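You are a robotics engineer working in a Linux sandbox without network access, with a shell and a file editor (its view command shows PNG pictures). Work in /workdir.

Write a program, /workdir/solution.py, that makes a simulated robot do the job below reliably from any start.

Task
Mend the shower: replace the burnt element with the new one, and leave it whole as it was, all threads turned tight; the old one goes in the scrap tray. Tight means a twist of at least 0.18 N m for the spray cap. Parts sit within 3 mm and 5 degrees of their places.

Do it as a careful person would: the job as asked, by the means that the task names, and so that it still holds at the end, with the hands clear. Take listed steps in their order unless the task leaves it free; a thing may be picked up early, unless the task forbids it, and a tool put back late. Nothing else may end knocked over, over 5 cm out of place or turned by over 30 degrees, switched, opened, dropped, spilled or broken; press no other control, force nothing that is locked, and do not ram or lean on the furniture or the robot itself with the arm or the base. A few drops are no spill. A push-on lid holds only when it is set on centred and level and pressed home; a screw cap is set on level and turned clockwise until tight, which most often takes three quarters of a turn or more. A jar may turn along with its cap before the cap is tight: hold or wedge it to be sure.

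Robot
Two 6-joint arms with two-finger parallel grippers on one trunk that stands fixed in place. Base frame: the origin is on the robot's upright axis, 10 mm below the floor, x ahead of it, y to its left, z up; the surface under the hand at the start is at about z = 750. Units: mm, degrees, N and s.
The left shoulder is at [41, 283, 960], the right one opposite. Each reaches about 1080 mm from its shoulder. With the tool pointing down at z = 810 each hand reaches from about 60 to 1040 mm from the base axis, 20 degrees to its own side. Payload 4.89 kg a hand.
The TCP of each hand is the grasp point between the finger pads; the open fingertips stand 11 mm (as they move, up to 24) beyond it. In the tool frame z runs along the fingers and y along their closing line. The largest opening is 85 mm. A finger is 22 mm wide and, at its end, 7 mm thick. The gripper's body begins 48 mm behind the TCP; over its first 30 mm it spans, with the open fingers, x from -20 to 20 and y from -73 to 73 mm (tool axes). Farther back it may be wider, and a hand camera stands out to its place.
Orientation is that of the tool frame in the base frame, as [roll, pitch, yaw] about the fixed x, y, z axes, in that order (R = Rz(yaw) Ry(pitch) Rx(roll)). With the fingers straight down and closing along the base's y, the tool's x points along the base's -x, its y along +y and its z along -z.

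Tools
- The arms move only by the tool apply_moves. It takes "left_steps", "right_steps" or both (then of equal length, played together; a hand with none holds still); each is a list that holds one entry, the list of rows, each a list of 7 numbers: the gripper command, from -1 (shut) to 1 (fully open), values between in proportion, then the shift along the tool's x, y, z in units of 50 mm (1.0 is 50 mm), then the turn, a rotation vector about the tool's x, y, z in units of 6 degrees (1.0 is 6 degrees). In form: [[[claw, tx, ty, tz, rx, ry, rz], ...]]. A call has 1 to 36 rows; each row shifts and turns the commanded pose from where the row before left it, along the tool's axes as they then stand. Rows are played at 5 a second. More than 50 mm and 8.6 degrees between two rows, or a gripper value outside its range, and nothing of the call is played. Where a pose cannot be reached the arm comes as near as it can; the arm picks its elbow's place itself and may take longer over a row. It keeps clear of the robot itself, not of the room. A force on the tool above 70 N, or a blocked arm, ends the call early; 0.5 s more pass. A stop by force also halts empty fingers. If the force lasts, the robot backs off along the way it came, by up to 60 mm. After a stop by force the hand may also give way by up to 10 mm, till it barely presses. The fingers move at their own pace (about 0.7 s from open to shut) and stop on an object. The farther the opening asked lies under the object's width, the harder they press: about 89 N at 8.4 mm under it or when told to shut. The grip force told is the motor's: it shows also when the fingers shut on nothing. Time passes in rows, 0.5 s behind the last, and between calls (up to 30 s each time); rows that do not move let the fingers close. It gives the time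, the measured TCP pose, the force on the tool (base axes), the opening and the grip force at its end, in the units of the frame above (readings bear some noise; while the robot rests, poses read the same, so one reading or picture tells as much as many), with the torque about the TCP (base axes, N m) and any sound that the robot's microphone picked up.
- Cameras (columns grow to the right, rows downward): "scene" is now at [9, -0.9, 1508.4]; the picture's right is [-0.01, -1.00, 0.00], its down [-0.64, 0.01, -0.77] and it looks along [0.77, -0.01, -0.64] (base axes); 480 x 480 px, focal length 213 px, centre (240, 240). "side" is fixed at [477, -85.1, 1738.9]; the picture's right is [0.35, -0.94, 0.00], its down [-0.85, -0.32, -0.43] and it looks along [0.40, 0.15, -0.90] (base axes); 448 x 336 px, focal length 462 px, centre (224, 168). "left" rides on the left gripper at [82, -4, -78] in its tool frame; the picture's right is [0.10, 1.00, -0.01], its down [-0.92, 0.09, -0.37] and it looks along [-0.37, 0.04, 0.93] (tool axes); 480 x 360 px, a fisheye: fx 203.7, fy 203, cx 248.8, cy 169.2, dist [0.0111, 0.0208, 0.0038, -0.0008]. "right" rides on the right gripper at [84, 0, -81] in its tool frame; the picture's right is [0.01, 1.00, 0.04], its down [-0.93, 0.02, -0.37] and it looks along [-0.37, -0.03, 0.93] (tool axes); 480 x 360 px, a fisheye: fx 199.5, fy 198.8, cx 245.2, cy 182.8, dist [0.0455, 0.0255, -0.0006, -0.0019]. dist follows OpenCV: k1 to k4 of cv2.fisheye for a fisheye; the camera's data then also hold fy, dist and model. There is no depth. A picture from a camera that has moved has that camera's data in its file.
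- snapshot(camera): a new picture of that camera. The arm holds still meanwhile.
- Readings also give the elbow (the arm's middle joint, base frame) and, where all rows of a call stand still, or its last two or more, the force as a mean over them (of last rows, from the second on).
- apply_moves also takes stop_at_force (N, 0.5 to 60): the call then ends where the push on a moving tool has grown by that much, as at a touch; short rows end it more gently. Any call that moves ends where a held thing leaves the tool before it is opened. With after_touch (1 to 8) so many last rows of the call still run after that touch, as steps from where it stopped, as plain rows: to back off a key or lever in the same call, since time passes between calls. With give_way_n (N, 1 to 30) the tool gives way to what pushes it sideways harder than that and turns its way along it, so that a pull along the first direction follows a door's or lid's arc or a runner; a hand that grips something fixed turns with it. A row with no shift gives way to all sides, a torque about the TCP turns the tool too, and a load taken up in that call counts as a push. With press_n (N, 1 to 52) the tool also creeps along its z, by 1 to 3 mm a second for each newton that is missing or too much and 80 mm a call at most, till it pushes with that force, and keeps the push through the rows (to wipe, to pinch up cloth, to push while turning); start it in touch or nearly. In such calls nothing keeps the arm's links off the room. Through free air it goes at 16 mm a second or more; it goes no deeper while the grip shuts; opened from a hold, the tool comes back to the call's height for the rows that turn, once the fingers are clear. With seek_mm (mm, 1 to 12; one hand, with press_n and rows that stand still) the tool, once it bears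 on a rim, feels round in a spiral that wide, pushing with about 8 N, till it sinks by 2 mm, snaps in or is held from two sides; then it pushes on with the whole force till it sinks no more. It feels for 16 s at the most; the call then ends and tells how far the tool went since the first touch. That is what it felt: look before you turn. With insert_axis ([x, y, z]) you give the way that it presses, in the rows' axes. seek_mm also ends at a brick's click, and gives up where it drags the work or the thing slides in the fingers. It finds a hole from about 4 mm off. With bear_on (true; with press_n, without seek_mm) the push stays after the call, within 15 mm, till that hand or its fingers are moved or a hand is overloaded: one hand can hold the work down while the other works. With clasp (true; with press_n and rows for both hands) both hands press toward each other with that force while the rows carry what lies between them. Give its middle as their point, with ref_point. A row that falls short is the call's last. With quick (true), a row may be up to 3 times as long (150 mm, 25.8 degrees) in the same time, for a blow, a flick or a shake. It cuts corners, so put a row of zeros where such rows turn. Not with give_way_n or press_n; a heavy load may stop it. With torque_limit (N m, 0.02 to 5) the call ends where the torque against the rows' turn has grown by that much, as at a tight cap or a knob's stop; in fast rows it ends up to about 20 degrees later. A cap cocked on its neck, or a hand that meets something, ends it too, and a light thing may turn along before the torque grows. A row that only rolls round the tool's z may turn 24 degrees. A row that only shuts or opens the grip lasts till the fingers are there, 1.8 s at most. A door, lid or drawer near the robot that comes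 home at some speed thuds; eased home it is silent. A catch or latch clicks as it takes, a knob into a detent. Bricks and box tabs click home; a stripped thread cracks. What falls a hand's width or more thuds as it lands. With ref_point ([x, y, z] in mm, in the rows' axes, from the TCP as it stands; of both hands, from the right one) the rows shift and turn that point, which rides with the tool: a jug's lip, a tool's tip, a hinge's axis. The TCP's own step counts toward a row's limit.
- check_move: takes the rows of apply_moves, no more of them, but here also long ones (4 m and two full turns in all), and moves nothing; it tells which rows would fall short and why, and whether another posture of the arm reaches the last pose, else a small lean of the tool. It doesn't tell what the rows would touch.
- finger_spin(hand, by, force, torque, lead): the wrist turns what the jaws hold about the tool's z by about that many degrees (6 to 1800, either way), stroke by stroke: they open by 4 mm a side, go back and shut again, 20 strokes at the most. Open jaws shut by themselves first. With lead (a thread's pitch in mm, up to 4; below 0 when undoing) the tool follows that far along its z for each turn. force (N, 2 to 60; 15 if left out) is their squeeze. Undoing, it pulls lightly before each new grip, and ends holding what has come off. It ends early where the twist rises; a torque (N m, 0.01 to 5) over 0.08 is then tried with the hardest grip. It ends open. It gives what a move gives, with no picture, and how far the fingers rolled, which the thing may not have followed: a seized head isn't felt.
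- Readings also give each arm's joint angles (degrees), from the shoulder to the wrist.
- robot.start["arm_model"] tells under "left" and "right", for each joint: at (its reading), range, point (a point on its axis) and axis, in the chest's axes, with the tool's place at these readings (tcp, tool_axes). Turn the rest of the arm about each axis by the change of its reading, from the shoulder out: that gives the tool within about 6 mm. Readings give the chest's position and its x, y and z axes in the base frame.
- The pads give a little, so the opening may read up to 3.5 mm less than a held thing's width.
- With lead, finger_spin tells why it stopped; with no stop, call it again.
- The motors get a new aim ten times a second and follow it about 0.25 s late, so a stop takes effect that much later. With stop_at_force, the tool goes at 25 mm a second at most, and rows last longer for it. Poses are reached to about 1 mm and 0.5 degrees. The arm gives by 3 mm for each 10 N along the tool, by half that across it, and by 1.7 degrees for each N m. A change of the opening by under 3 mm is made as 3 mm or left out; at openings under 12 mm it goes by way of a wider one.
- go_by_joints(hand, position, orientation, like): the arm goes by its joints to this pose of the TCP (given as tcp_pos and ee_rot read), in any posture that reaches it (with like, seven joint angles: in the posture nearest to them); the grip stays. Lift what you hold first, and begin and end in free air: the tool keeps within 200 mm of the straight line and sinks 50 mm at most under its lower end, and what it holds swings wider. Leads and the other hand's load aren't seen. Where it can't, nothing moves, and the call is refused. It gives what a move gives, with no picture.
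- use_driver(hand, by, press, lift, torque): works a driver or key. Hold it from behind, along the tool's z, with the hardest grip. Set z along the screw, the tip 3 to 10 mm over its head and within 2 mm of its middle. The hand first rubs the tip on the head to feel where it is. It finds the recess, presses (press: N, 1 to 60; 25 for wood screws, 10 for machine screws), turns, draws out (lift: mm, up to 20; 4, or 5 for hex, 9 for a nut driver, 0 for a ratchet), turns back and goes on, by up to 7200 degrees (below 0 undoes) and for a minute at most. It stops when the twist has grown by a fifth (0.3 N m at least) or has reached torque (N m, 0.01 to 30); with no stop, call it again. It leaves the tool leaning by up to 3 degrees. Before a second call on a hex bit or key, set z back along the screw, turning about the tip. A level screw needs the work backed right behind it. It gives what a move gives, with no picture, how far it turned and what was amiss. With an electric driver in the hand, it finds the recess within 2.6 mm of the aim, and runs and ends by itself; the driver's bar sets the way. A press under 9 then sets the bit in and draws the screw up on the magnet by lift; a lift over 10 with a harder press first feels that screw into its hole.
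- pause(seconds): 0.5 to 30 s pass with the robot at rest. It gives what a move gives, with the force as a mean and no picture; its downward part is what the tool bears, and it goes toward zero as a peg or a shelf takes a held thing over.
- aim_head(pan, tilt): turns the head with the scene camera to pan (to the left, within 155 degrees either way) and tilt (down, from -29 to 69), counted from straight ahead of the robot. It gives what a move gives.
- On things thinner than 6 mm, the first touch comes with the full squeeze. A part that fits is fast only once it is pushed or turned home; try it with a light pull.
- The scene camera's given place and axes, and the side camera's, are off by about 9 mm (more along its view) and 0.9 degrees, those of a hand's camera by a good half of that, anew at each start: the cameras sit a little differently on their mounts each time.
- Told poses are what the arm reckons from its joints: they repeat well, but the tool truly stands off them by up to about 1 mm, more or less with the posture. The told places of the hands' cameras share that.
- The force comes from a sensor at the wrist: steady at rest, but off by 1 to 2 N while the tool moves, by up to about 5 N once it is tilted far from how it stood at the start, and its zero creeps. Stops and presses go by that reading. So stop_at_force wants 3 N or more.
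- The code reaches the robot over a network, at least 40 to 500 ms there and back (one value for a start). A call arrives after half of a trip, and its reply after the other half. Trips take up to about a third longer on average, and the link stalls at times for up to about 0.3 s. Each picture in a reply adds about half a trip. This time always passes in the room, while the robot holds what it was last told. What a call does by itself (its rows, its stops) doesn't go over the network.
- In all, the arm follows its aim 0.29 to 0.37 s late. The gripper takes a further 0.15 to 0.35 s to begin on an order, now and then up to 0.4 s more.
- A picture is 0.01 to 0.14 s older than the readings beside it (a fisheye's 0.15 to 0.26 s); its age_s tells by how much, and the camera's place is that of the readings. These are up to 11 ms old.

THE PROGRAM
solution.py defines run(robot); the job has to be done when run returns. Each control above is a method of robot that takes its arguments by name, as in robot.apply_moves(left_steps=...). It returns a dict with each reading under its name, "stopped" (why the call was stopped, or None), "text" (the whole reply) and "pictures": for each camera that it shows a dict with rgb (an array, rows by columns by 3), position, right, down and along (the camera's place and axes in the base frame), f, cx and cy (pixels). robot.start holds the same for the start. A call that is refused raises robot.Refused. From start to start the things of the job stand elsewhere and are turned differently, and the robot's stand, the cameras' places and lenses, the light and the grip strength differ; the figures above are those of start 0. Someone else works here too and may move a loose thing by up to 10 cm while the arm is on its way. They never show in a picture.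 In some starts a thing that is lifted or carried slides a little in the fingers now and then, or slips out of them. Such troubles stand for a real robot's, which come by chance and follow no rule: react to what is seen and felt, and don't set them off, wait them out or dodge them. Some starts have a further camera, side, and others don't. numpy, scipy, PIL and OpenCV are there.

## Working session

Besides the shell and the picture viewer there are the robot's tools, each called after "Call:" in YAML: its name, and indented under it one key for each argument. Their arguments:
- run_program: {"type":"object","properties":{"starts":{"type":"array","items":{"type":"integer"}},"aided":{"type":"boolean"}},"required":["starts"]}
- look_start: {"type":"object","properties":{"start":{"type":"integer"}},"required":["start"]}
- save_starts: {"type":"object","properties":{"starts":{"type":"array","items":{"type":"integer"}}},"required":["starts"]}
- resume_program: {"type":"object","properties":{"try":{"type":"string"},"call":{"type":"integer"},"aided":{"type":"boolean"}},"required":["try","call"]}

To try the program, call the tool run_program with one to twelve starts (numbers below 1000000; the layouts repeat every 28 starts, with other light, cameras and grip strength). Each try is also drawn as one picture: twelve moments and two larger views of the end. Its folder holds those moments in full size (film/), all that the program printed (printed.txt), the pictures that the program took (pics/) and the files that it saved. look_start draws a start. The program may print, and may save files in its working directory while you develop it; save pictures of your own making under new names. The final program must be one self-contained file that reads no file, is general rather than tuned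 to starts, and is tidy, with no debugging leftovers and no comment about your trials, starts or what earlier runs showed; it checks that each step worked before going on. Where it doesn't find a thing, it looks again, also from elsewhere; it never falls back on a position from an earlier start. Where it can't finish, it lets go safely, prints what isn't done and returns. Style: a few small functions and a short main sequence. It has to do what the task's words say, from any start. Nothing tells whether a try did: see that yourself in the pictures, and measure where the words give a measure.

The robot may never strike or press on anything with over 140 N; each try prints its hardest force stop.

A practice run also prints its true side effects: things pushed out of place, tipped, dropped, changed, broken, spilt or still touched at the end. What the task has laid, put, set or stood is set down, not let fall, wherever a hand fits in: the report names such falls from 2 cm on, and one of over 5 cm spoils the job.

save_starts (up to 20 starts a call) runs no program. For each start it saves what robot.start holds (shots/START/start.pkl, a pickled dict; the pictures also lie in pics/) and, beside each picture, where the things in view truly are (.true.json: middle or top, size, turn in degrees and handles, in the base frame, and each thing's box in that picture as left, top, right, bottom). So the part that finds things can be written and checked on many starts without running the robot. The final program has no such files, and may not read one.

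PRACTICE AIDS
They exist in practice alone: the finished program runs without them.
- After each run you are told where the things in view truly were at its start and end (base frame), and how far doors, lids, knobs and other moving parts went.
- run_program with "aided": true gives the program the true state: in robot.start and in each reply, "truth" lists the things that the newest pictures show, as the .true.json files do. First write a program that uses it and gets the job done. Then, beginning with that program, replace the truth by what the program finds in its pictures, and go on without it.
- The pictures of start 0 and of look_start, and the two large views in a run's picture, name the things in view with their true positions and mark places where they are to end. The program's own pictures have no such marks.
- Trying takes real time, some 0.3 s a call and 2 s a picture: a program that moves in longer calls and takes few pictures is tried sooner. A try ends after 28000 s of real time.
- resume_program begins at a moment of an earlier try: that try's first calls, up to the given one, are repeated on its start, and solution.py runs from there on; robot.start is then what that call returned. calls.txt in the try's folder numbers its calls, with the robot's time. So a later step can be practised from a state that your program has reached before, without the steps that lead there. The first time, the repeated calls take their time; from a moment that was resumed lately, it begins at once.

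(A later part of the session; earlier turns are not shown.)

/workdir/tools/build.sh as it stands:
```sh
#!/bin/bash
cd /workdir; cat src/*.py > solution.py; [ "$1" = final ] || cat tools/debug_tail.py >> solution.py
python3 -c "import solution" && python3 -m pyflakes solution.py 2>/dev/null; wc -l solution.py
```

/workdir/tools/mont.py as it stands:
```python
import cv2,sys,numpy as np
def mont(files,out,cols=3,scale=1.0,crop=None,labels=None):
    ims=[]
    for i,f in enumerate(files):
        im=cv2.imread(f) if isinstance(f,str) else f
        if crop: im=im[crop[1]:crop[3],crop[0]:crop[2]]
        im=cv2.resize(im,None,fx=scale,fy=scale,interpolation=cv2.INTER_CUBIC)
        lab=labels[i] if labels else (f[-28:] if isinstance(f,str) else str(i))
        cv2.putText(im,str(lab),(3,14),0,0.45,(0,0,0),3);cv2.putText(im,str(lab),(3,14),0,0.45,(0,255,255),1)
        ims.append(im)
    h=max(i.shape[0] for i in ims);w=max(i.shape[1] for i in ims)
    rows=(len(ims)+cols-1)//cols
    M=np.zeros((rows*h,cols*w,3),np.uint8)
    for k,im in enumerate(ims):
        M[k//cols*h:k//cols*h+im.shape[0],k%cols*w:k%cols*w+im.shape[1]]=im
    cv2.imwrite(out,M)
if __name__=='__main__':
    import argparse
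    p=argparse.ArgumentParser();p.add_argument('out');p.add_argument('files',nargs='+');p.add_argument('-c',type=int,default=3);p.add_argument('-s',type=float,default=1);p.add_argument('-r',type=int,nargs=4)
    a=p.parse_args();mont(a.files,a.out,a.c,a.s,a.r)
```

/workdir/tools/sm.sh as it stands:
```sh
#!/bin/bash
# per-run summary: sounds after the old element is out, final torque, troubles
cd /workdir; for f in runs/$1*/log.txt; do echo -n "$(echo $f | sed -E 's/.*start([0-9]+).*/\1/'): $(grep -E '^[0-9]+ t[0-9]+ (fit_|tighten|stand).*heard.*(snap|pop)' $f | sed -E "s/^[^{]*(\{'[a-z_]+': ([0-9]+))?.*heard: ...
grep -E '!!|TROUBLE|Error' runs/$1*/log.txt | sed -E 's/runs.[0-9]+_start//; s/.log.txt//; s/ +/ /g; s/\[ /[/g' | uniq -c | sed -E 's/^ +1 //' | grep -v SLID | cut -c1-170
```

View /workdir/runs/038_start136/film.png

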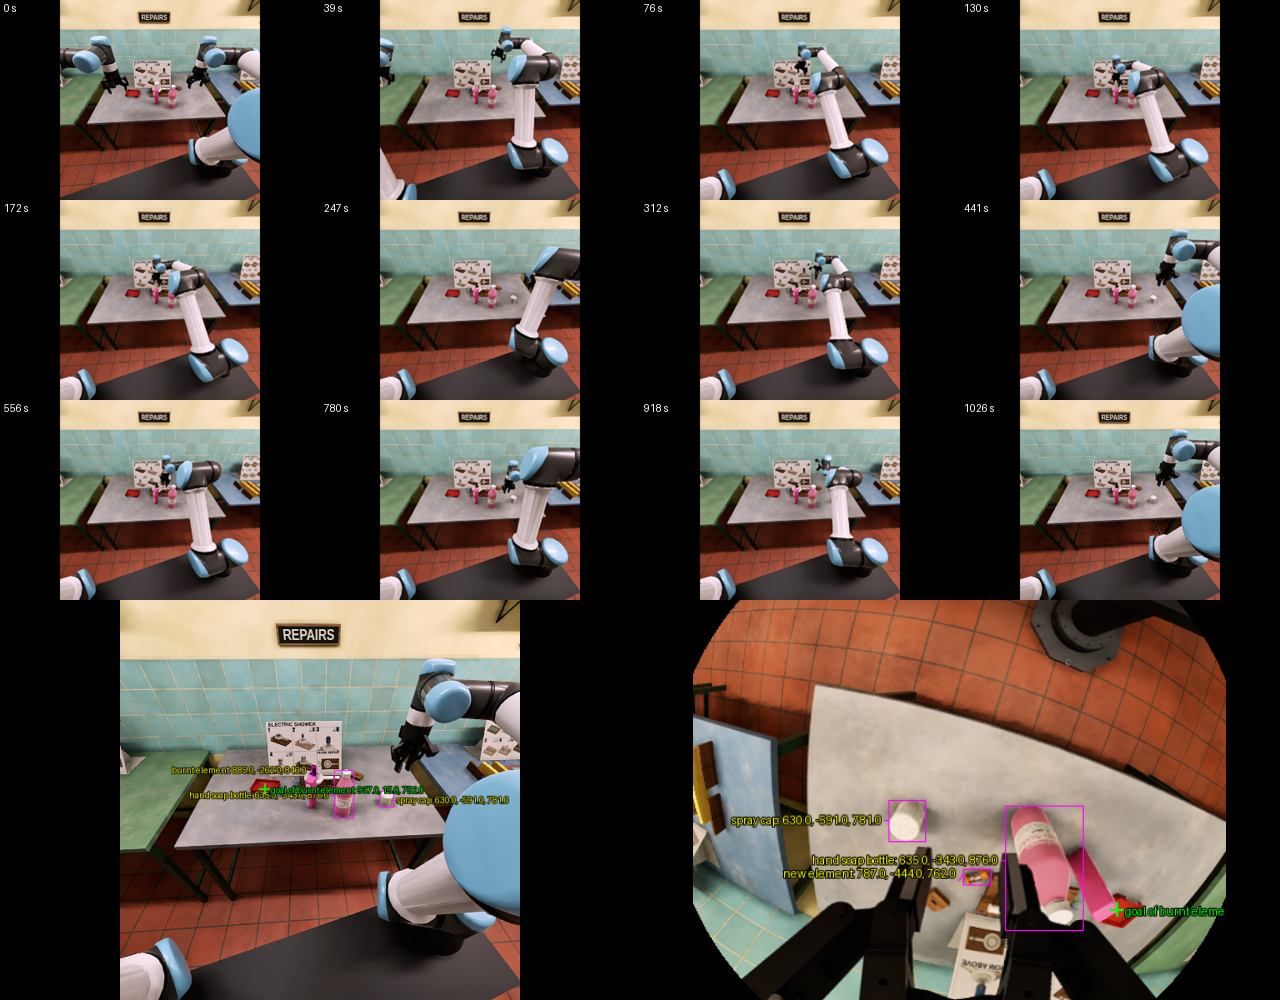

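View /workdir/runs/038_start133/film.png

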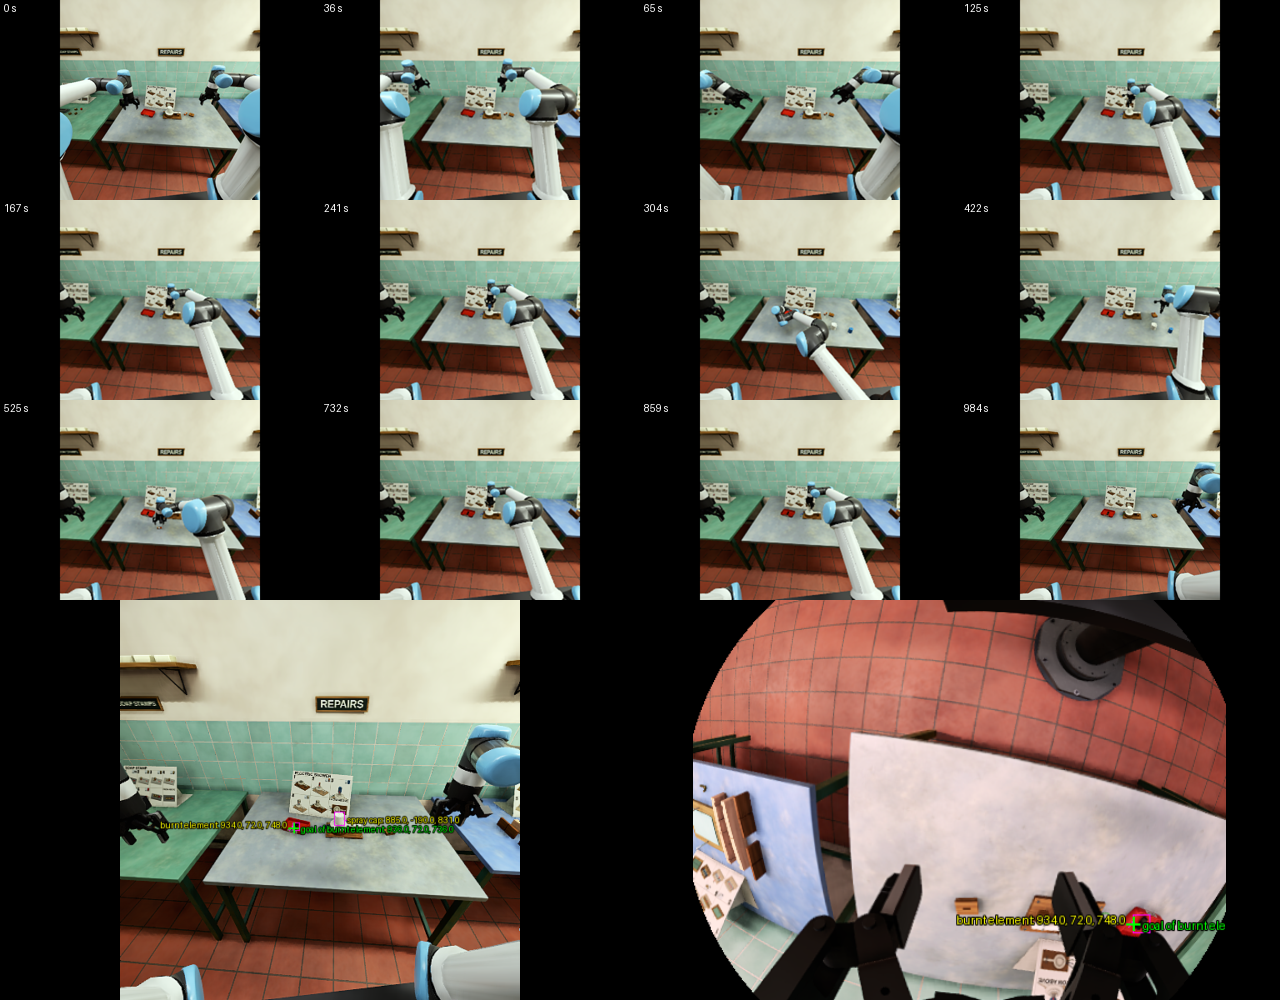

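```bash
cd /workdir && ls runs/038_start126 runs/038_start126/pics | head -20; head -5 runs/038_start126/calls.txt; grep -n -i -E 'force|stop' runs/038_start126/calls.txt | head -20
```

```text
runs/038_start126:
calls.txt
film
film.png
pics
printed.txt
solution.py

runs/038_start126/pics:
000_left.json
000_left.png
000_right.json
000_right.png
000_scene.json
000_scene.png
000_side.json
000_side.png
003_left.json
003_left.png
007_right.json
1 2.6 s apply_moves
2 3.9 s apply_moves
3 4.0 s snapshot
4 6.0 s apply_moves
5 7.3 s apply_moves
```

```bash
cd /workdir && cp solution.py solution_038.py && cp -r src src_v6 && tools/build.sh && ls exp | tr '\n' ' ' && cat tools/dev.py
```

```text
1676 solution.py
c1.py c10.py c11.py c2.py c3.py c4.py c5.py c6.py c7.py c8.py c9.py d1.py d2.py d3.py d4.py d5.py d6.py d7.py d8.py d9.py e1.py e2.py e3.py e4.py e5.py e6.py e7.py e8.py e9.py lib0.py mk_rcache.py mk_vcache.py r1.py r2.py t81.py t89.py t_beak.py t_close.py t_falls.py t_find.py t_fp.py t_meet.py t_meet2.py t_meet3.py t_noway.py t_noway2.py t_noway3.py t_off.py t_over.py t_pins.py t_relief.py t_rim.py t_rim2.py t_sock.py t_sock2.py x1.py x2.py import pickle,glob,sys,os,time
sys.path.insert(0,'/workdir/tools')
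from mont import mont
def load_src(g,upto='z'):
    for f in sorted(glob.glob('/workdir/src/*.py')):
        if os.path.basename(f)[0]<=upto: exec(compile(open(f).read(),f,'exec'),g)
STARTS=[0,4,5,7,9,12,17,18,20,24,26,27]
def survey(s): return pickle.load(open(f'/workdir/runs/012_start{s}/data.pkl','rb'))
import numpy as np
np.set_printoptions(suppress=True,precision=2,linewidth=160)
def views_of(s,g,tags=None):
    data,T=survey(s); f=f'/workdir/v/mounts{s}.npy'
    M=np.load(f) if os.path.exists(f) else np.zeros((2,6)); V=[]; Wh=np.ones((2,3))
    for d in data:
        if d['cam'] in('left','right'):
            v=g['View'](d['pic'],M[int(d['cam']=='right')],Wh[int(d['cam']=='right')]); v.tag=d['tag']; v.cam=d['cam']; v.tool=(d['p'],d['R']); V.append(v)
    if not os.path.exists(f): g['calibrate'](V,M); np.save(f,M)
    for k,c in enumerate(('left','right')): Wh[k]=np.median([g['on_table'](v,v.rgb) for v in V if v.cam==c and v.tag=='survey'],0)
    return [v for v in V if tags is None or v.tag in tags],T,M
import json
def saved():
    for f in sorted(glob.glob('/workdir/shots/*/start.pkl'),key=lambda f:int(f.split('/')[-2])):
        s=int(f.split('/')[-2]); T={}
        for j in glob.glob(f'/workdir/shots/{s}/pics/*.true.json'):
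            t=json.load(open(j)); t=t.get('things',t) if isinstance(t,dict) else t
            for x in t: T[x['name']]=x
        yield s,f,T
class Done(BaseException): pass
class Replay:
    """Feeds recorded replies back to the program; stops after `upto` calls or when the calls differ."""
    class Refused(Exception): pass
    def __init__(s,run,upto=10**9):
        s.start,s.calls=pickle.load(open(glob.glob(f'/workdir/runs/{run}*/calls.pkl')[0] if '_' not in run else f'/workdir/runs/{run}/calls.pkl','rb')); s.n=0; s.upto=upto
    def __getattr__(s,name):
        def f(**k):
            if s.n>=min(s.upto,len(s.calls)) or s.calls[s.n][0]!=name: raise Done()
            s.n+=1; return s.calls[s.n-1][2]
        return f
def bench_of(run,g):
    """Bench after the measuring steps of a recorded run, view(n) for call n, truth(n), tool(n,hand)."""
    r=Replay(run); b=g['Bench'](r); f=f'/workdir/runs/{run}/cal.pkl'
    def view(n):
        (c,p),=r.calls[n-1][2]['pictures'].items(); h=b.hands[int(c=='right')]; v=g['View'](p,h.mount,h.white); v.cam=c; return v
    def truth(n):
        t=r.calls[n-1][2].get('truth') or []; t=t.get('things',[]) if isinstance(t,dict) else t
        return {x['name']:x for x in t}
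    def tool(n,name):
        for m in range(n-1,-1,-1):
            if r.calls[m][0]!='snapshot':
                h=b.hands[int(name=='right')]; h.read(r.calls[m][2]); return h.pose
    if os.path.exists(f): m,w,b.table,b.size,b.socket=pickle.load(open(f,'rb'))
    else:
        b.size=1
        try: g['survey_table'](b); g['measure_shower'](b); b.size=b.cap.size
        except (Done,g['Trouble']) as e: print('replay ended at',r.n,repr(e))
        m,w=b.mounts.copy(),[h.white.copy() for h in b.hands]; pickle.dump((m,w,b.table,b.size,b.socket),open(f,'wb'))
    b.mounts[:]=m
    for h,x in zip(b.hands,w): h.white[:]=x
    return b,view,truth,tool
def crop(g,v,p,half=50,k=3,img=None,outl=(),pts=()):
    import cv2
    im=v.rgb[:,:,::-1] if img is None else cv2.cvtColor(np.uint8(np.clip(img,0,1)*255),cv2.COLOR_GRAY2BGR)
    im=cv2.resize(np.ascontiguousarray(im),None,fx=k,fy=k,interpolation=cv2.INTER_CUBIC); P=lambda q:np.int32(np.rint(k*v.project(q)+(k-1)/2))
    for part,T in outl:
        for a,b,rr,_ in part.pieces: cv2.polylines(im,[cv2.convexHull(P(g['placed'](T,np.vstack([rr*g['CIRCLE']+a*g['Z'],rr*g['CIRCLE']+b*g['Z']]))))],True,(0,255,0))
    for q in pts: cv2.circle(im,tuple(map(int,P(q))),1,(255,0,255),-1)
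    return cv2.getRectSubPix(im,(2*half*k,)*2,tuple(map(float,P(p))))
def snaps(run,word):
    return [int(l.split()[0]) for l in open(f'/workdir/runs/{run}/log.txt') if ' SNAP ' in l and all(w in l.split()[1] for w in word.split())]
def relief_of(run,g):
    r=Replay(run); b=g['Bench'](r); g['survey_table'](b); g['measure_shower'](b); return b
def all_truth(run):
    r=Replay(run); T={}
    for c in [(0,0,r.start)]+r.calls[:45]:
        t=c[2].get('truth') or []; t=t.get('things',[]) if isinstance(t,dict) else t
        for x in t: T.setdefault(x['name'],x)
    return T
def draw_relief(r,T={},k=5):
    import cv2
    im=cv2.applyColorMap(np.uint8(r.height/290*255),cv2.COLORMAP_TURBO); im[r.inland==0]//=3
    im=np.ascontiguousarray(cv2.resize(im,None,fx=k,fy=k,interpolation=cv2.INTER_NEAREST)[::-1,::-1]); c0=r.cells[-1,-1]
    for n,x in T.items():
        if 'centre' in x:
            p=(c0-x['centre'])[1::-1]/10*k+k/2; cv2.circle(im,tuple(map(int,p)),3,(255,255,255),-1); cv2.putText(im,'%s %d'%(n[:9],x['foot_top_z'][1]-c0[2]),tuple(map(int,p+[4,0])),0,.35,(255,255,255))
    return im
def cached(g):
    """name, views, points, table, truth for each cached survey (one per start)"""
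    seen=set()
    for f in sorted(glob.glob('/workdir/cache/*.pkl'))[::-1]:
        s=f.split('start')[1][:-4]
        if s in seen: continue
        seen.add(s); pics,M,W,pts,table,T=pickle.load(open(f,'rb'))
        yield s,[g['View'](p,M[int(c=='right')],W[int(c=='right')]) for c,p in pics],pts,table,T
def tagged(run,g):
    """bench, {name: part}, [(n, tag, view, poses, truth)] of an experiment run"""
    b,view,truth,tool=bench_of(run,g); parts={k.name:k(b.size) for k in (g['Cap'],g['Cup'],g['BurntElement'],g['Element'])}
    return b,parts,[(n,tag,view(n),P,truth(n)) for n,tag,P,_ in pickle.load(open(f'/workdir/runs/{run}/poses.pkl','rb'))]
XRUNS=['019_start%d'%s for s in (3,4,5,7,9)]
def relief_cached(run,g):
    f=f'/workdir/runs/{run}/relief.pkl'
    if not os.path.exists(f): pickle.dump(relief_of(run,g).relief.__dict__,open(f,'wb'))
    r=g['Relief'].__new__(g['Relief']); r.__dict__=pickle.load(open(f,'rb')); return r
```

Call:
run_program:
  starts: [126,133,136]
  aided: true

```text
start 126: the program ran to its end; ended at 741 s after 304 calls; force stops 1, the hardest at 80 N; side effects: none; picture: runs/039_start126/film.png
truly, at the start (base frame, mm): new element middle [879.0, -140.0, 743.0], turned -93.0 degrees; spray cap middle [906.0, 130.0, 828.0], turned -82.0 degrees; scrap top [869.0, 420.0, 735.0], turned -81.0 degrees; spray bottle middle [626.0, 387.0, 866.0], turned -116.0 degrees; cotton pad pack middle [727.0, 238.0, 823.0], turned 153.0 degrees
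truly, at the end (base frame, mm): new element middle [906.0, 130.0, 817.0], turned -81.0 degrees; spray cap middle [906.0, 130.0, 828.0], turned 5.0 degrees; burnt element middle [866.0, 427.0, 747.0], turned 10.0 degrees; scrap top [869.0, 420.0, 735.0], turned -81.0 degrees; spray bottle middle [626.0, 387.0, 866.0], turned -116.0 degrees
The shower is mended.
calls 304 real 761 s cpu 42 s

start 133: the program ran to its end; ended at 830 s after 322 calls; force stops 0; side effects: none; picture: runs/039_start133/film.png
truly, at the start (base frame, mm): new element middle [881.0, -394.0, 744.0], turned 31.0 degrees; spray cap middle [885.0, -190.0, 831.0], turned -99.0 degrees; scrap top [936.0, 72.0, 736.0], turned -114.0 degrees; wooden block middle [859.0, -464.0, 741.0], turned -124.0 degrees
truly, at the end (base frame, mm): new element middle [885.0, -190.0, 820.0], turned 83.0 degrees; spray cap middle [885.0, -190.0, 831.0], turned -34.0 degrees; burnt element middle [936.0, 72.0, 748.0], turned 70.0 degrees; scrap top [936.0, 72.0, 736.0], turned -114.0 degrees
The shower is mended.
calls 322 real 851 s cpu 39 s

start 136: the program ran to its end; ended at 839 s after 346 calls; force stops 0; side effects: none; picture: runs/039_start136/film.png
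truly, at the start (base frame, mm): new element middle [787.0, -444.0, 762.0], turned -165.0 degrees; spray cap middle [885.0, -262.0, 858.0], turned -103.0 degrees; scrap top [937.0, 15.0, 752.0], turned -115.0 degrees; hand soap bottle middle [635.0, -343.0, 876.0], turned -86.0 degrees; cotton pad pack middle [722.0, -204.0, 841.0], turned 135.0 degrees
truly, at the end (base frame, mm): heating cup middle [883.0, -263.0, 854.0], turned -104.0 degrees; new element middle [885.0, -262.0, 846.0], turned -105.0 degrees; spray cap middle [885.0, -262.0, 858.0], turned 49.0 degrees; burnt element middle [938.0, 17.0, 766.0], turned 69.0 degrees; scrap top [937.0, 15.0, 753.0], turned -115.0 degrees; hand soap bottle middle [635.0, -343.0, 876.0], turned -86.0 degrees
Trying to plug the new element in: the new element is no longer where it was.
The shower is mended.
calls 346 real 860 s cpu 45 s
```

```bash
cd /workdir && tools/sm.sh 039; grep -n -E 'STOP' runs/039_start126/log.txt | cut -c1-330; cat exp/t_falls.py
```

```text
126: snap@20, seek3 Tz0.45; 133: snap@55, seek3 Tz0.52; 136: snap@38, seek3 Tz0.9; 
136: !! MOVED new element base [787. -444. 762.] 92 -> [727. -414. 762.] 92 at 140 fit_element/fetch/take_up/pick/move
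136:TROUBLE fit_element/fetch/take_up/pick the new element is no longer where it was
64:56 t123 remove_cap/put_aside/take_out/unscrew/holds_fast/feel L 9 {'stop_at_force': 5} [905.9 130.6 843.1] [-179.9    0.1  -60.1] F [-1.1  0.5 -3.1] Tz -0.01 w 50.7 g 39.1 STOP row 5 (left hand): the force on the tool changed by as much as was asked; the commanded pose now lies on the row's line, as far along as th 
70:62 t144 remove_cap/put_aside/take_out/unscrew/holds_fast/feel L 9 {'stop_at_force': 5} [905.5 130.9 844.5] [-179.6    0.   -60.4] F [-0.1 -0.2 -3. ] Tz -0.06 w 50.7 g 36.6 STOP row 5 (left hand): the force on the tool changed by as much as was asked; the commanded pose now lies on the row's line, as far along as th 
81:73 t184 remove_cap/put_aside/park/set_down/lower/feel L 21 {'stop_at_force': 4.0} [661.2  69.9 773. ] [180.    0.2 179.7] F [0.6 0.  0.6] Tz 0.03 w 50.7 g 39.1 STOP row 9 (left hand): the force on the tool changed by as much as was asked; the commanded pose now lies on the row's line, as far along as th 
98:89 t222 remove_cup/put_aside/park/set_down/lower/feel L 22 {'stop_at_force': 4.0} [690.5 -80.3 770.5] [ 179.7    0.1 -180. ] F [0.1 0.5 0.8] Tz 0.01 w 35.3 g 39.0 STOP row 10 (left hand): the force on the tool changed by as much as was asked; the commanded pose now lies on the row's line, as far along as t 
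128:115 t289 scrap_burnt/set_down/lower/feel L 21 {'stop_at_force': 4.0} [862.2 454.2 776.6] [179.5 -54.7 -79.6] F [-1.6  1.8  2. ] Tz 0.2 w 21.3 g 42.9 STOP row 13 (left hand): the force on the tool changed by as much as was asked; the commanded pose now lies on the row's line, as far along as t 
243:196 t457 fit_element/sink_in/lower/feel L 27 {'stop_at_force': 4.0} [907.4 130.9 854. ] [ 179.1   -1.  -163.9] F [ 0.  -0.3  0.1] Tz 0.01 w 21.3 g 79.0 STOP row 19 (left hand): the force on the tool changed by as much as was asked; the commanded pose now lies on the row's line, as far along as t 
260:210 t503 fit_element/press_home/feel L 18 {'stop_at_force': 4.0} [906.1 130.3 868.9] [ 179.7    0.  -179.9] F [ 0.1  0.1 -0.1] Tz 0.01 w 0.0 g 65.1 STOP row 10 (left hand): the force on the tool changed by as much as was asked; the commanded pose now lies on the row's line, as far along as t 
261:211 t506 fit_element/press_home/feel L 33 {'stop_at_force': 20} [906.1 129.9 867.8] [-179.9    0.1 -180. ] F [0.2 0.2 2.6] Tz 0.01 w 0.0 g 71.6 STOP row 12 (left hand): the force on the tool changed by as much as was asked; the commanded pose now lies on the row's line, as far along as t ['heard: snap']
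294:238 t567 fit_cup/sink_in/lower/feel L 26 {'stop_at_force': 4.0} [906.5 130.  848.8] [179.7   0.1 179.7] F [0.1 0.2 0.7] Tz 0.01 w 35.3 g 38.8 STOP row 8 (left hand): the force on the tool changed by as much as was asked; the commanded pose now lies on the row's line, as far along as th 
295:239 t572 fit_cup/sink_in L 10 {'press_n': 8, 'seek_mm': 4} [905.  129.7 837.5] [-180.    -0.1  179.6] F [-0.2  0.   1. ] Tz 0.01 w 35.3 g 38.9 STOP row 10 (left hand): it sank and bears again, or is held from two sides; the commanded pose is now the measured one ['the left tool went since the first touch: [-1.4, -0.5, -11.2]
333:269 t632 fit_cap/sink_in/lower/feel L 26 {'stop_at_force': 4.0} [905.5 131.1 845.2] [-179.9    0.   -59.9] F [ 0.7  0.  -0.3] Tz 0.01 w 50.7 g 44.5 STOP row 17 (left hand): the force on the tool changed by as much as was asked; the commanded pose now lies on the row's line, as far along as t 
334:270 t642 fit_cap/sink_in L 10 {'press_n': 8, 'seek_mm': 4} [907.5 127.2 843.4] [179.7   0.7 -65. ] F [-4.8 -0.1  2.4] Tz 0.05 w 50.4 g 39.8 STOP row 10 (left hand): the force on the tool passed its limit at 80 N (the readings are from after the stop); the commanded pose is now the me ['the left tool went since the first touc
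346:281 t689 fit_cap/twist L 35 {'press_n': 5, 'torque_limit': 0.3} [904.4 132.  837.4] [179.7   0.1 139.4] F [-3.4  2.4  0.5] Tz -0.16 w 50.1 g 28.5 STOP row 23 (left hand): the torque grew by the amount asked; the commanded pose is now the measured one 
import sys,re; sys.path.insert(0,'tools')
from dev import *
for f in sorted(glob.glob('runs/0[2-9]*/log.txt')):
    L=open(f).read().split('\n'); r=None
    for i,l in enumerate(L):
        m=re.match(r'TROUBLE (\S+) the (.*) slipped',l)
        if not m: continue
        run=f.split('/')[1]; r=r or Replay(run); n=[int(x.split()[0]) for x in L[:i] if x[:1].isdigit()][-1]
        k=r.calls[n-1]; h='left' if 'left_steps' in k[1] else 'right'; p=np.array(k[2][h+'_tcp_pos']); e=None
        for c in r.calls[n+2:n+16]:
            t=c[2].get('truth') or []; t=t.get('things',[]) if isinstance(t,dict) else t
            for x in t:
                if x['name']==m[2] and (e is None or c[0]=='snapshot'): e=np.array(x['centre'])
        if e is not None: print(run[1:3]+':'+run[9:],m[2].split()[-1][:3],m[1].split('/')[-3][:6],'h',int(p[2]-742),'x',int(p[0]),'d',*(e-p)[:2].astype(int),'z',int(e[2]),end=' | ')
```

```bash
cd /workdir && ls runs/038_start133/pics | grep png | tr '\n' ' '; cat tools/mont.py | head -30
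```

```text
000_left.png 000_right.png 000_scene.png 000_side.png 003_left.png 007_right.png 011_left.png 014_right.png 019_left.png 023_right.png 026_left.png 030_right.png 034_left.png 038_right.png 042_left.png 046_right.png 053_right.png 057_right.png 061_right.png 065_right.png 105_right.png 125_right.png 139_right.png 152_right.png 155_right.png 157_right.png 161_right.png 164_right.png 167_right.png 171_right.png 174_right.png 177_right.png 180_right.png 193_right.png 197_right.png 200_right.png 203_right.png 206_right.png 210_right.png 212_right.png 215_right.png 218_right.png 234_right.png 237_right.png 240_right.png 243_right.png 255_right.png 266_right.png 269_right.png 273_left.png 277_left.png 288_left.png 294_right.png 307_right.png 311_left.png 316_left.png 317_right.png 322_left.png 330_right.png 342_right.png 345_right.png 357_right.png 360_right.png 363_right.png 383_right.png 387_right.png 390_right.png 393_right.png 396_right.png 426_right.png 429_right.png import cv2,sys,numpy as np
def mont(files,out,cols=3,scale=1.0,crop=None,labels=None):
    ims=[]
    for i,f in enumerate(files):
        im=cv2.imread(f) if isinstance(f,str) else f
        if crop: im=im[crop[1]:crop[3],crop[0]:crop[2]]
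        im=cv2.resize(im,None,fx=scale,fy=scale,interpolation=cv2.INTER_CUBIC)
        lab=labels[i] if labels else (f[-28:] if isinstance(f,str) else str(i))
        cv2.putText(im,str(lab),(3,14),0,0.45,(0,0,0),3);cv2.putText(im,str(lab),(3,14),0,0.45,(0,255,255),1)
        ims.append(im)
    h=max(i.shape[0] for i in ims);w=max(i.shape[1] for i in ims)
    rows=(len(ims)+cols-1)//cols
    M=np.zeros((rows*h,cols*w,3),np.uint8)
    for k,im in enumerate(ims):
        M[k//cols*h:k//cols*h+im.shape[0],k%cols*w:k%cols*w+im.shape[1]]=im
    cv2.imwrite(out,M)
if __name__=='__main__':
    import argparse
    p=argparse.ArgumentParser();p.add_argument('out');p.add_argument('files',nargs='+');p.add_argument('-c',type=int,default=3);p.add_argument('-s',type=float,default=1);p.add_argument('-r',type=int,nargs=4)
    a=p.parse_args();mont(a.files,a.out,a.c,a.s,a.r)
```

```bash
cd /workdir && sed -n '58,72p;330,352p' runs/039_start126/log.txt | cut -c1-420 | sed -E 's/the commanded pose now lies.*//; s/remove_cap.put_aside.take_out.//' ; grep -h "fit_cap/sink_in [LR]" runs/03[4-9]*/log.txt | sed -E 's/.*F (\[[^]]*\]) Tz ([-0-9.]+).*g [0-9.]+ (STOP row 10 \([a-z]+ hand\): )?(.{0,25}).*first touch: (\[[^]]*\]).*/\4 \5/' | awk '{printf "%s | ", $0}' | cut -c1-3500
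```

```text
50 t104 unscrew/reach_in/travel L 3  [906.  131.3 895. ] [-179.9    0.1   59.8] F [ 0.4 -0.2  0.1] Tz -0.02 w 79.2 g 0.0  
51 t108 unscrew/reach_in/take/feel L 15 {'stop_at_force': 5} [906.  130.5 839.9] [-179.8    0.1   60.3] F [0.1 0.4 0.5] Tz 0.01 w 79.2 g 0.0  
52 t109 unscrew/reach_in/take/move L 3  [905.7 131.  840.1] [179.7  -0.2  59.8] F [0.2 0.3 0.4] Tz 0.01 w 79.2 g 0.1  
53 t111 unscrew/reach_in/take/move L 3  [905.8 130.9 841.1] [-179.9    0.1   59.8] F [0.4 0.5 0.3] Tz 0.02 w 79.2 g 0.0  
54 t113 unscrew/reach_in/take/grasp/jaws L 3  [906.  130.8 841.3] [-179.9    0.1   60.3] F [0.6 0.  0.1] Tz 0.0 w 50.7 g 39.0  
55 t121 unscrew/twist L 35  [905.9 130.6 843.1] [-179.9    0.1  -60.1] F [-0.2  0.4 -3. ] Tz -0.03 w 50.7 g 39.0  
56 t123 unscrew/holds_fast/feel L 9 {'stop_at_force': 5} [905.9 130.6 843.1] [-179.9    0.1  -60.1] F [-1.1  0.5 -3.1] Tz -0.01 w 50.7 g 39.1 STOP row 5 (left hand): the force on the tool changed by as much as was asked; 
57 t124 unscrew/regrip/release/jaws L 3  [905.9 130.6 843.1] [-179.9    0.1  -60.1] F [ 0.5  0.2 -0.2] Tz 0.0 w 68.0 g 0.1  
58 t132 unscrew/regrip/move L 32  [906.  130.9 843.6] [180.   -0.3  60.1] F [0.4 0.1 0.1] Tz 0.02 w 68.0 g 0.0  
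59 t133 unscrew/regrip/move L 3  [905.5 130.8 842. ] [-179.6    0.    59.7] F [0.  0.1 0. ] Tz 0.02 w 68.0 g 0.0  
60 t135 unscrew/regrip/grasp/jaws L 3  [905.9 130.7 842.5] [-179.6    0.    59.6] F [ 0.  -0.1 -0.1] Tz -0.02 w 50.7 g 37.8  
61 t142 unscrew/twist L 35  [905.6 130.8 844.5] [-179.5    0.   -60.3] F [ 0.3 -0.6 -3.1] Tz -0.04 w 50.7 g 37.1  
62 t144 unscrew/holds_fast/feel L 9 {'stop_at_force': 5} [905.5 130.9 844.5] [-179.6    0.   -60.4] F [-0.1 -0.2 -3. ] Tz -0.06 w 50.7 g 36.6 STOP row 5 (left hand): the force on the tool changed by as much as was asked; 
63 t146 unscrew/regrip/release/jaws L 3  [905.5 130.9 844.5] [-179.6    0.   -60.4] F [ 0.2  0.2 -0.5] Tz -0.02 w 67.5 g 0.0  
64 t153 unscrew/regrip/move L 32  [905.9 130.9 845. ] [179.9   0.1  60.2] F [ 0.5  0.1 -0.1] Tz 0.01 w 67.5 g 0.0  
266 t624 fit_cap/sink_in/bring/travel L 23  [905.6 132.  909.7] [-179.9    0.   -59.9] F [ 0.4  0.4 -0.4] Tz 0.0 w 50.7 g 44.1  
267 t625 fit_cap/sink_in/bring/travel L 3  [905.5 131.1 909.5] [-179.9    0.   -59.9] F [ 0.4  0.3 -0.1] Tz 0.01 w 50.7 g 44.2  
268 t628 fit_cap/sink_in/lower/feel L 13 {'stop_at_force': 4.0} [905.6 131.1 862.6] [179.9   0.7 -59.9] F [ 0.4  0.  -0.5] Tz 0.01 w 50.7 g 44.1  
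269 t632 fit_cap/sink_in/lower/feel L 26 {'stop_at_force': 4.0} [905.5 131.1 845.2] [-179.9    0.   -59.9] F [ 0.7  0.  -0.3] Tz 0.01 w 50.7 g 44.5 STOP row 17 (left hand): the force on the tool changed by as much as was asked; 
270 t642 fit_cap/sink_in L 10 {'press_n': 8, 'seek_mm': 4} [907.5 127.2 843.4] [179.7   0.7 -65. ] F [-4.8 -0.1  2.4] Tz 0.05 w 50.4 g 39.8 STOP row 10 (left hand): the force on the tool passed its limit at 80 N (the readings are from after the stop); the commanded pose is now the me ['the left tool went since the first touch: [2.0, -4.0, -2.2]']
   !! SLID spray cap left [ 1.2  0.1 12.2] 0 -> [-3.   0.1 10.4] 0 at 270 fit_cap/sink_in
271 t650 fit_cap/twist L 35 {'press_n': 5, 'torque_limit': 0.3} [908.2 134.1 841.2] [179.8   0.7  55.1] F [-0.2  0.4  5.1] Tz 0.04 w 50.4 g 39.7  
272 t652 fit_cap/regrip/release/jaws L 3  [908.2 134.1 841.3] [179.8   0.7  55.1] F [ 0.   0.  -0.6] Tz 0.01 w 67.2 g 0.0  
273 t660 fit_cap/regrip/move L 33  [906.5 131.4 838.4] [179.9  -0.4 -60.1] F [ 0.4  0.3 -0.8] Tz 0.0 w 67.2 g 0.2  
274 t661 fit_cap/regrip/move L 3  [905.9 130.2 841.6] [-179.9    0.1  -60.1] F [ 0.4  0.1 -0.6] Tz 0.0 w 67.2 g 0.0  
275 t664 fit_cap/regrip/grasp/jaws L 3  [906.1 130.4 841.7] [-179.9    0.1  -60.2] F [ 0.5  0.  -0.7] Tz -0.02 w 50.4 g 38.5  
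276 t671 fit_cap/twist L 35 {'press_n': 5, 'torque_limit': 0.3} [906.  131.2 839.7] [-179.9    0.2   60.3] F [ 1.1 -2.   6. ] Tz 0.03 w 50.4 g 39.4  
277 t674 fit_cap/regrip/release/jaws L 3  [906.  131.2 839.7] [-179.9    0.2   60.3] F [ 0.3  0.2 -0.7] Tz 0.02 w 67.5 g 0.0  
278 t681 fit_cap/regrip/move L 32  [905.8 132.4 836.8] [179.9   0.  -60. ] F [ 0.1  0.2 -0.9] Tz 0.02 w 67.5 g 0.1  
279 t682 fit_cap/regrip/move L 3  [905.9 130.2 838.7] [179.9   0.  -60.1] F [ 0.   0.5 -0.6] Tz -0.01 w 67.5 g 0.1  
280 t684 fit_cap/regrip/grasp/jaws L 3  [906.  130.3 838.9] [-180.     0.   -60.1] F [ 0.1  0.2 -0.7] Tz -0.01 w 50.4 g 30.9  
281 t689 fit_cap/twist L 35 {'press_n': 5, 'torque_limit': 0.3} [904.4 132.  837.4] [179.7   0.1 139.4] F [-3.4  2.4  0.5] Tz -0.16 w 50.1 g 28.5 STOP row 23 (left hand): the torque grew by the amount asked; the commanded pose is now the measured one 
282 t692 fit_cap/leave_seated/let_go/release/jaws L 3  [904.4 132.1 837.4] [179.7   0.2 139.6] F [ 0.1  0.  -0.8] Tz 0.01 w 67.2 g 0.2  
283 t693 fit_cap/leave_seated/let_go/draw_back/move L 4  [904.6 131.5 887. ] [179.7   0.2 140.1] F [ 0.4  0.  -0.8] Tz 0.01 w 67.2 g 0.0  
284 t694 fit_cap/leave_seated/let_go/draw_back/move L 3  [904.7 131.4 888. ] [179.7   0.2 139.6] F [ 0.1  0.2 -0.9] Tz 0.0 w 67.2 g 0.0  
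285 t700 fit_cap/leave_seated/height_in_shower/look_around/travel L 21  [905.2 131.4 901.4] [-180.     0.2  -90.2] F [ 0.1 -0.2 -0.8] Tz 0.0 w 85.1 g 0.1  
286 t701 fit_cap/leave_seated/height_in_shower/look_around/travel L 3  [905.9 130.4 902.3] [-180.    -0.1  -89.9] F [ 0.4  0.4 -0.7] Tz -0.01 w 85.1 g 0.0  
287 fit_cap/leave_seated/height_in_shower/look_around SNAP left heating c [906, 129, 824] y-81 t0; new eleme [906, 130, 817] y-81 t0; spray cap [906, 130, 828] y6 t0; burnt ele [866, 427, 747] y10 t92
it sank and bears again,  [0.1, 0.0, 0.0] | it sank and bears again,  [-0.5, 0.6, -1.2] |  ['the right tool went si [0.4, 0.0, -0.2] |  ['the left tool went sin [0.2, -0.8, -1.1] | it sank and bears again,  [0.0, 0.0, 0.0] |  ['the left tool went sin [0.0, -0.3, -2.2] | it sank and bears again,  [0.0, 0.0, 0.0] | it sank and bears again,  [0.0, -0.1, 0.0] | it sank and bears again,  [0.1, 0.1, -0.1] | it sank and bears again,  [-0.5, -0.4, -4.6] | it sank and bears again,  [-1.1, 1.4, -6.7] | it sank and bears again,  [-0.1, -0.1, 0.0] | it sank and bears again,  [0.0, 0.0, 0.0] | it sank and bears again,  [0.0, 0.0, 0.0] | it sank and bears again,  [-1.2, 0.4, -4.9] |  ['the right tool went si [-0.3, -0.1, -1.1] | it sank and bears again,  [-0.2, 0.0, -0.5] |  ["left hand out of reach [0.3, -0.6, -2.0] | it sank and bears again,  [0.0, 0.1, -0.2] |  ['left hand out of reach [1.5, -0.4, -1.6] | it sank and bears again,  [-0.1, 0.0, 0.0] | it sank and bears again,  [-0.5, 0.0, -5.2] | it sank and bears again,  [0.1, 0.0, 0.0] | it sank and bears again,  [0.0, 0.0, 0.0] |  ['the right tool went si [-0.3, -0.1, -1.5] | it sank and bears again,  [-0.1, 0.0, -0.1] | it sank and bears again,  [-0.2, 0.0, -0.3] |  ['the right tool went si [-0.2, -0.1, -0.4] |  ['the left tool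 went sin [-0.1, -0.3, -1.4] |  ['the left tool went sin [-1.0, 1.2, -0.6] | it sank and bears again,  [0.0, 0.0, 0.0] | it sank and bears again,  [0.0, 0.0, 0.0] | it sank and bears again,  [-0.1, 0.1, 0.0] |  ['right hand out of reac [2.0, -0.8, -2.5] | it sank and bears again,  [0.1, -0.1, -2.4] | it sank and bears again,  [-0.2, 0.1, -0.1] | it sank and bears again,  [0.0, 0.0, 0.0] | it sank and bears again,  [0.0, 0.0, 0.0] |  ['the right tool went si [0.2, 0.0, -1.1] | it sank and bears again,  [-1.1, 1.8, -5.4] | it sank and bears again,  [0.6, -0.8, -4.8] |  ['right hand out of reac [1.0, -0.5, -2.4] |  ['the right tool went si [0.2, 0.2, -1.3] | it sank and bears again,  [0.0, 0.1, 0.0] |  ['left hand out of reach [2.1, 0.1, -1.0] |  ['the left tool went sin [-0.5, 0.6, -1.1] | the force on the tool pas [2.0, -4.0, -2.2] | it sank and bears again,  [-1.4, 0.0, -5.9] |  ['the right tool went si [0.2, -0.8, -1.0] | 
```

```bash
cd /workdir && python3 tools/mont.py /tmp/m.png $(for n in 171 174 177 180 193 197 200 203 206 210 212 215 218 234 237 240; do echo runs/038_start133/pics/${n}_right.png; done) -c 4 -s 0.75
```

```text
(no output)
```

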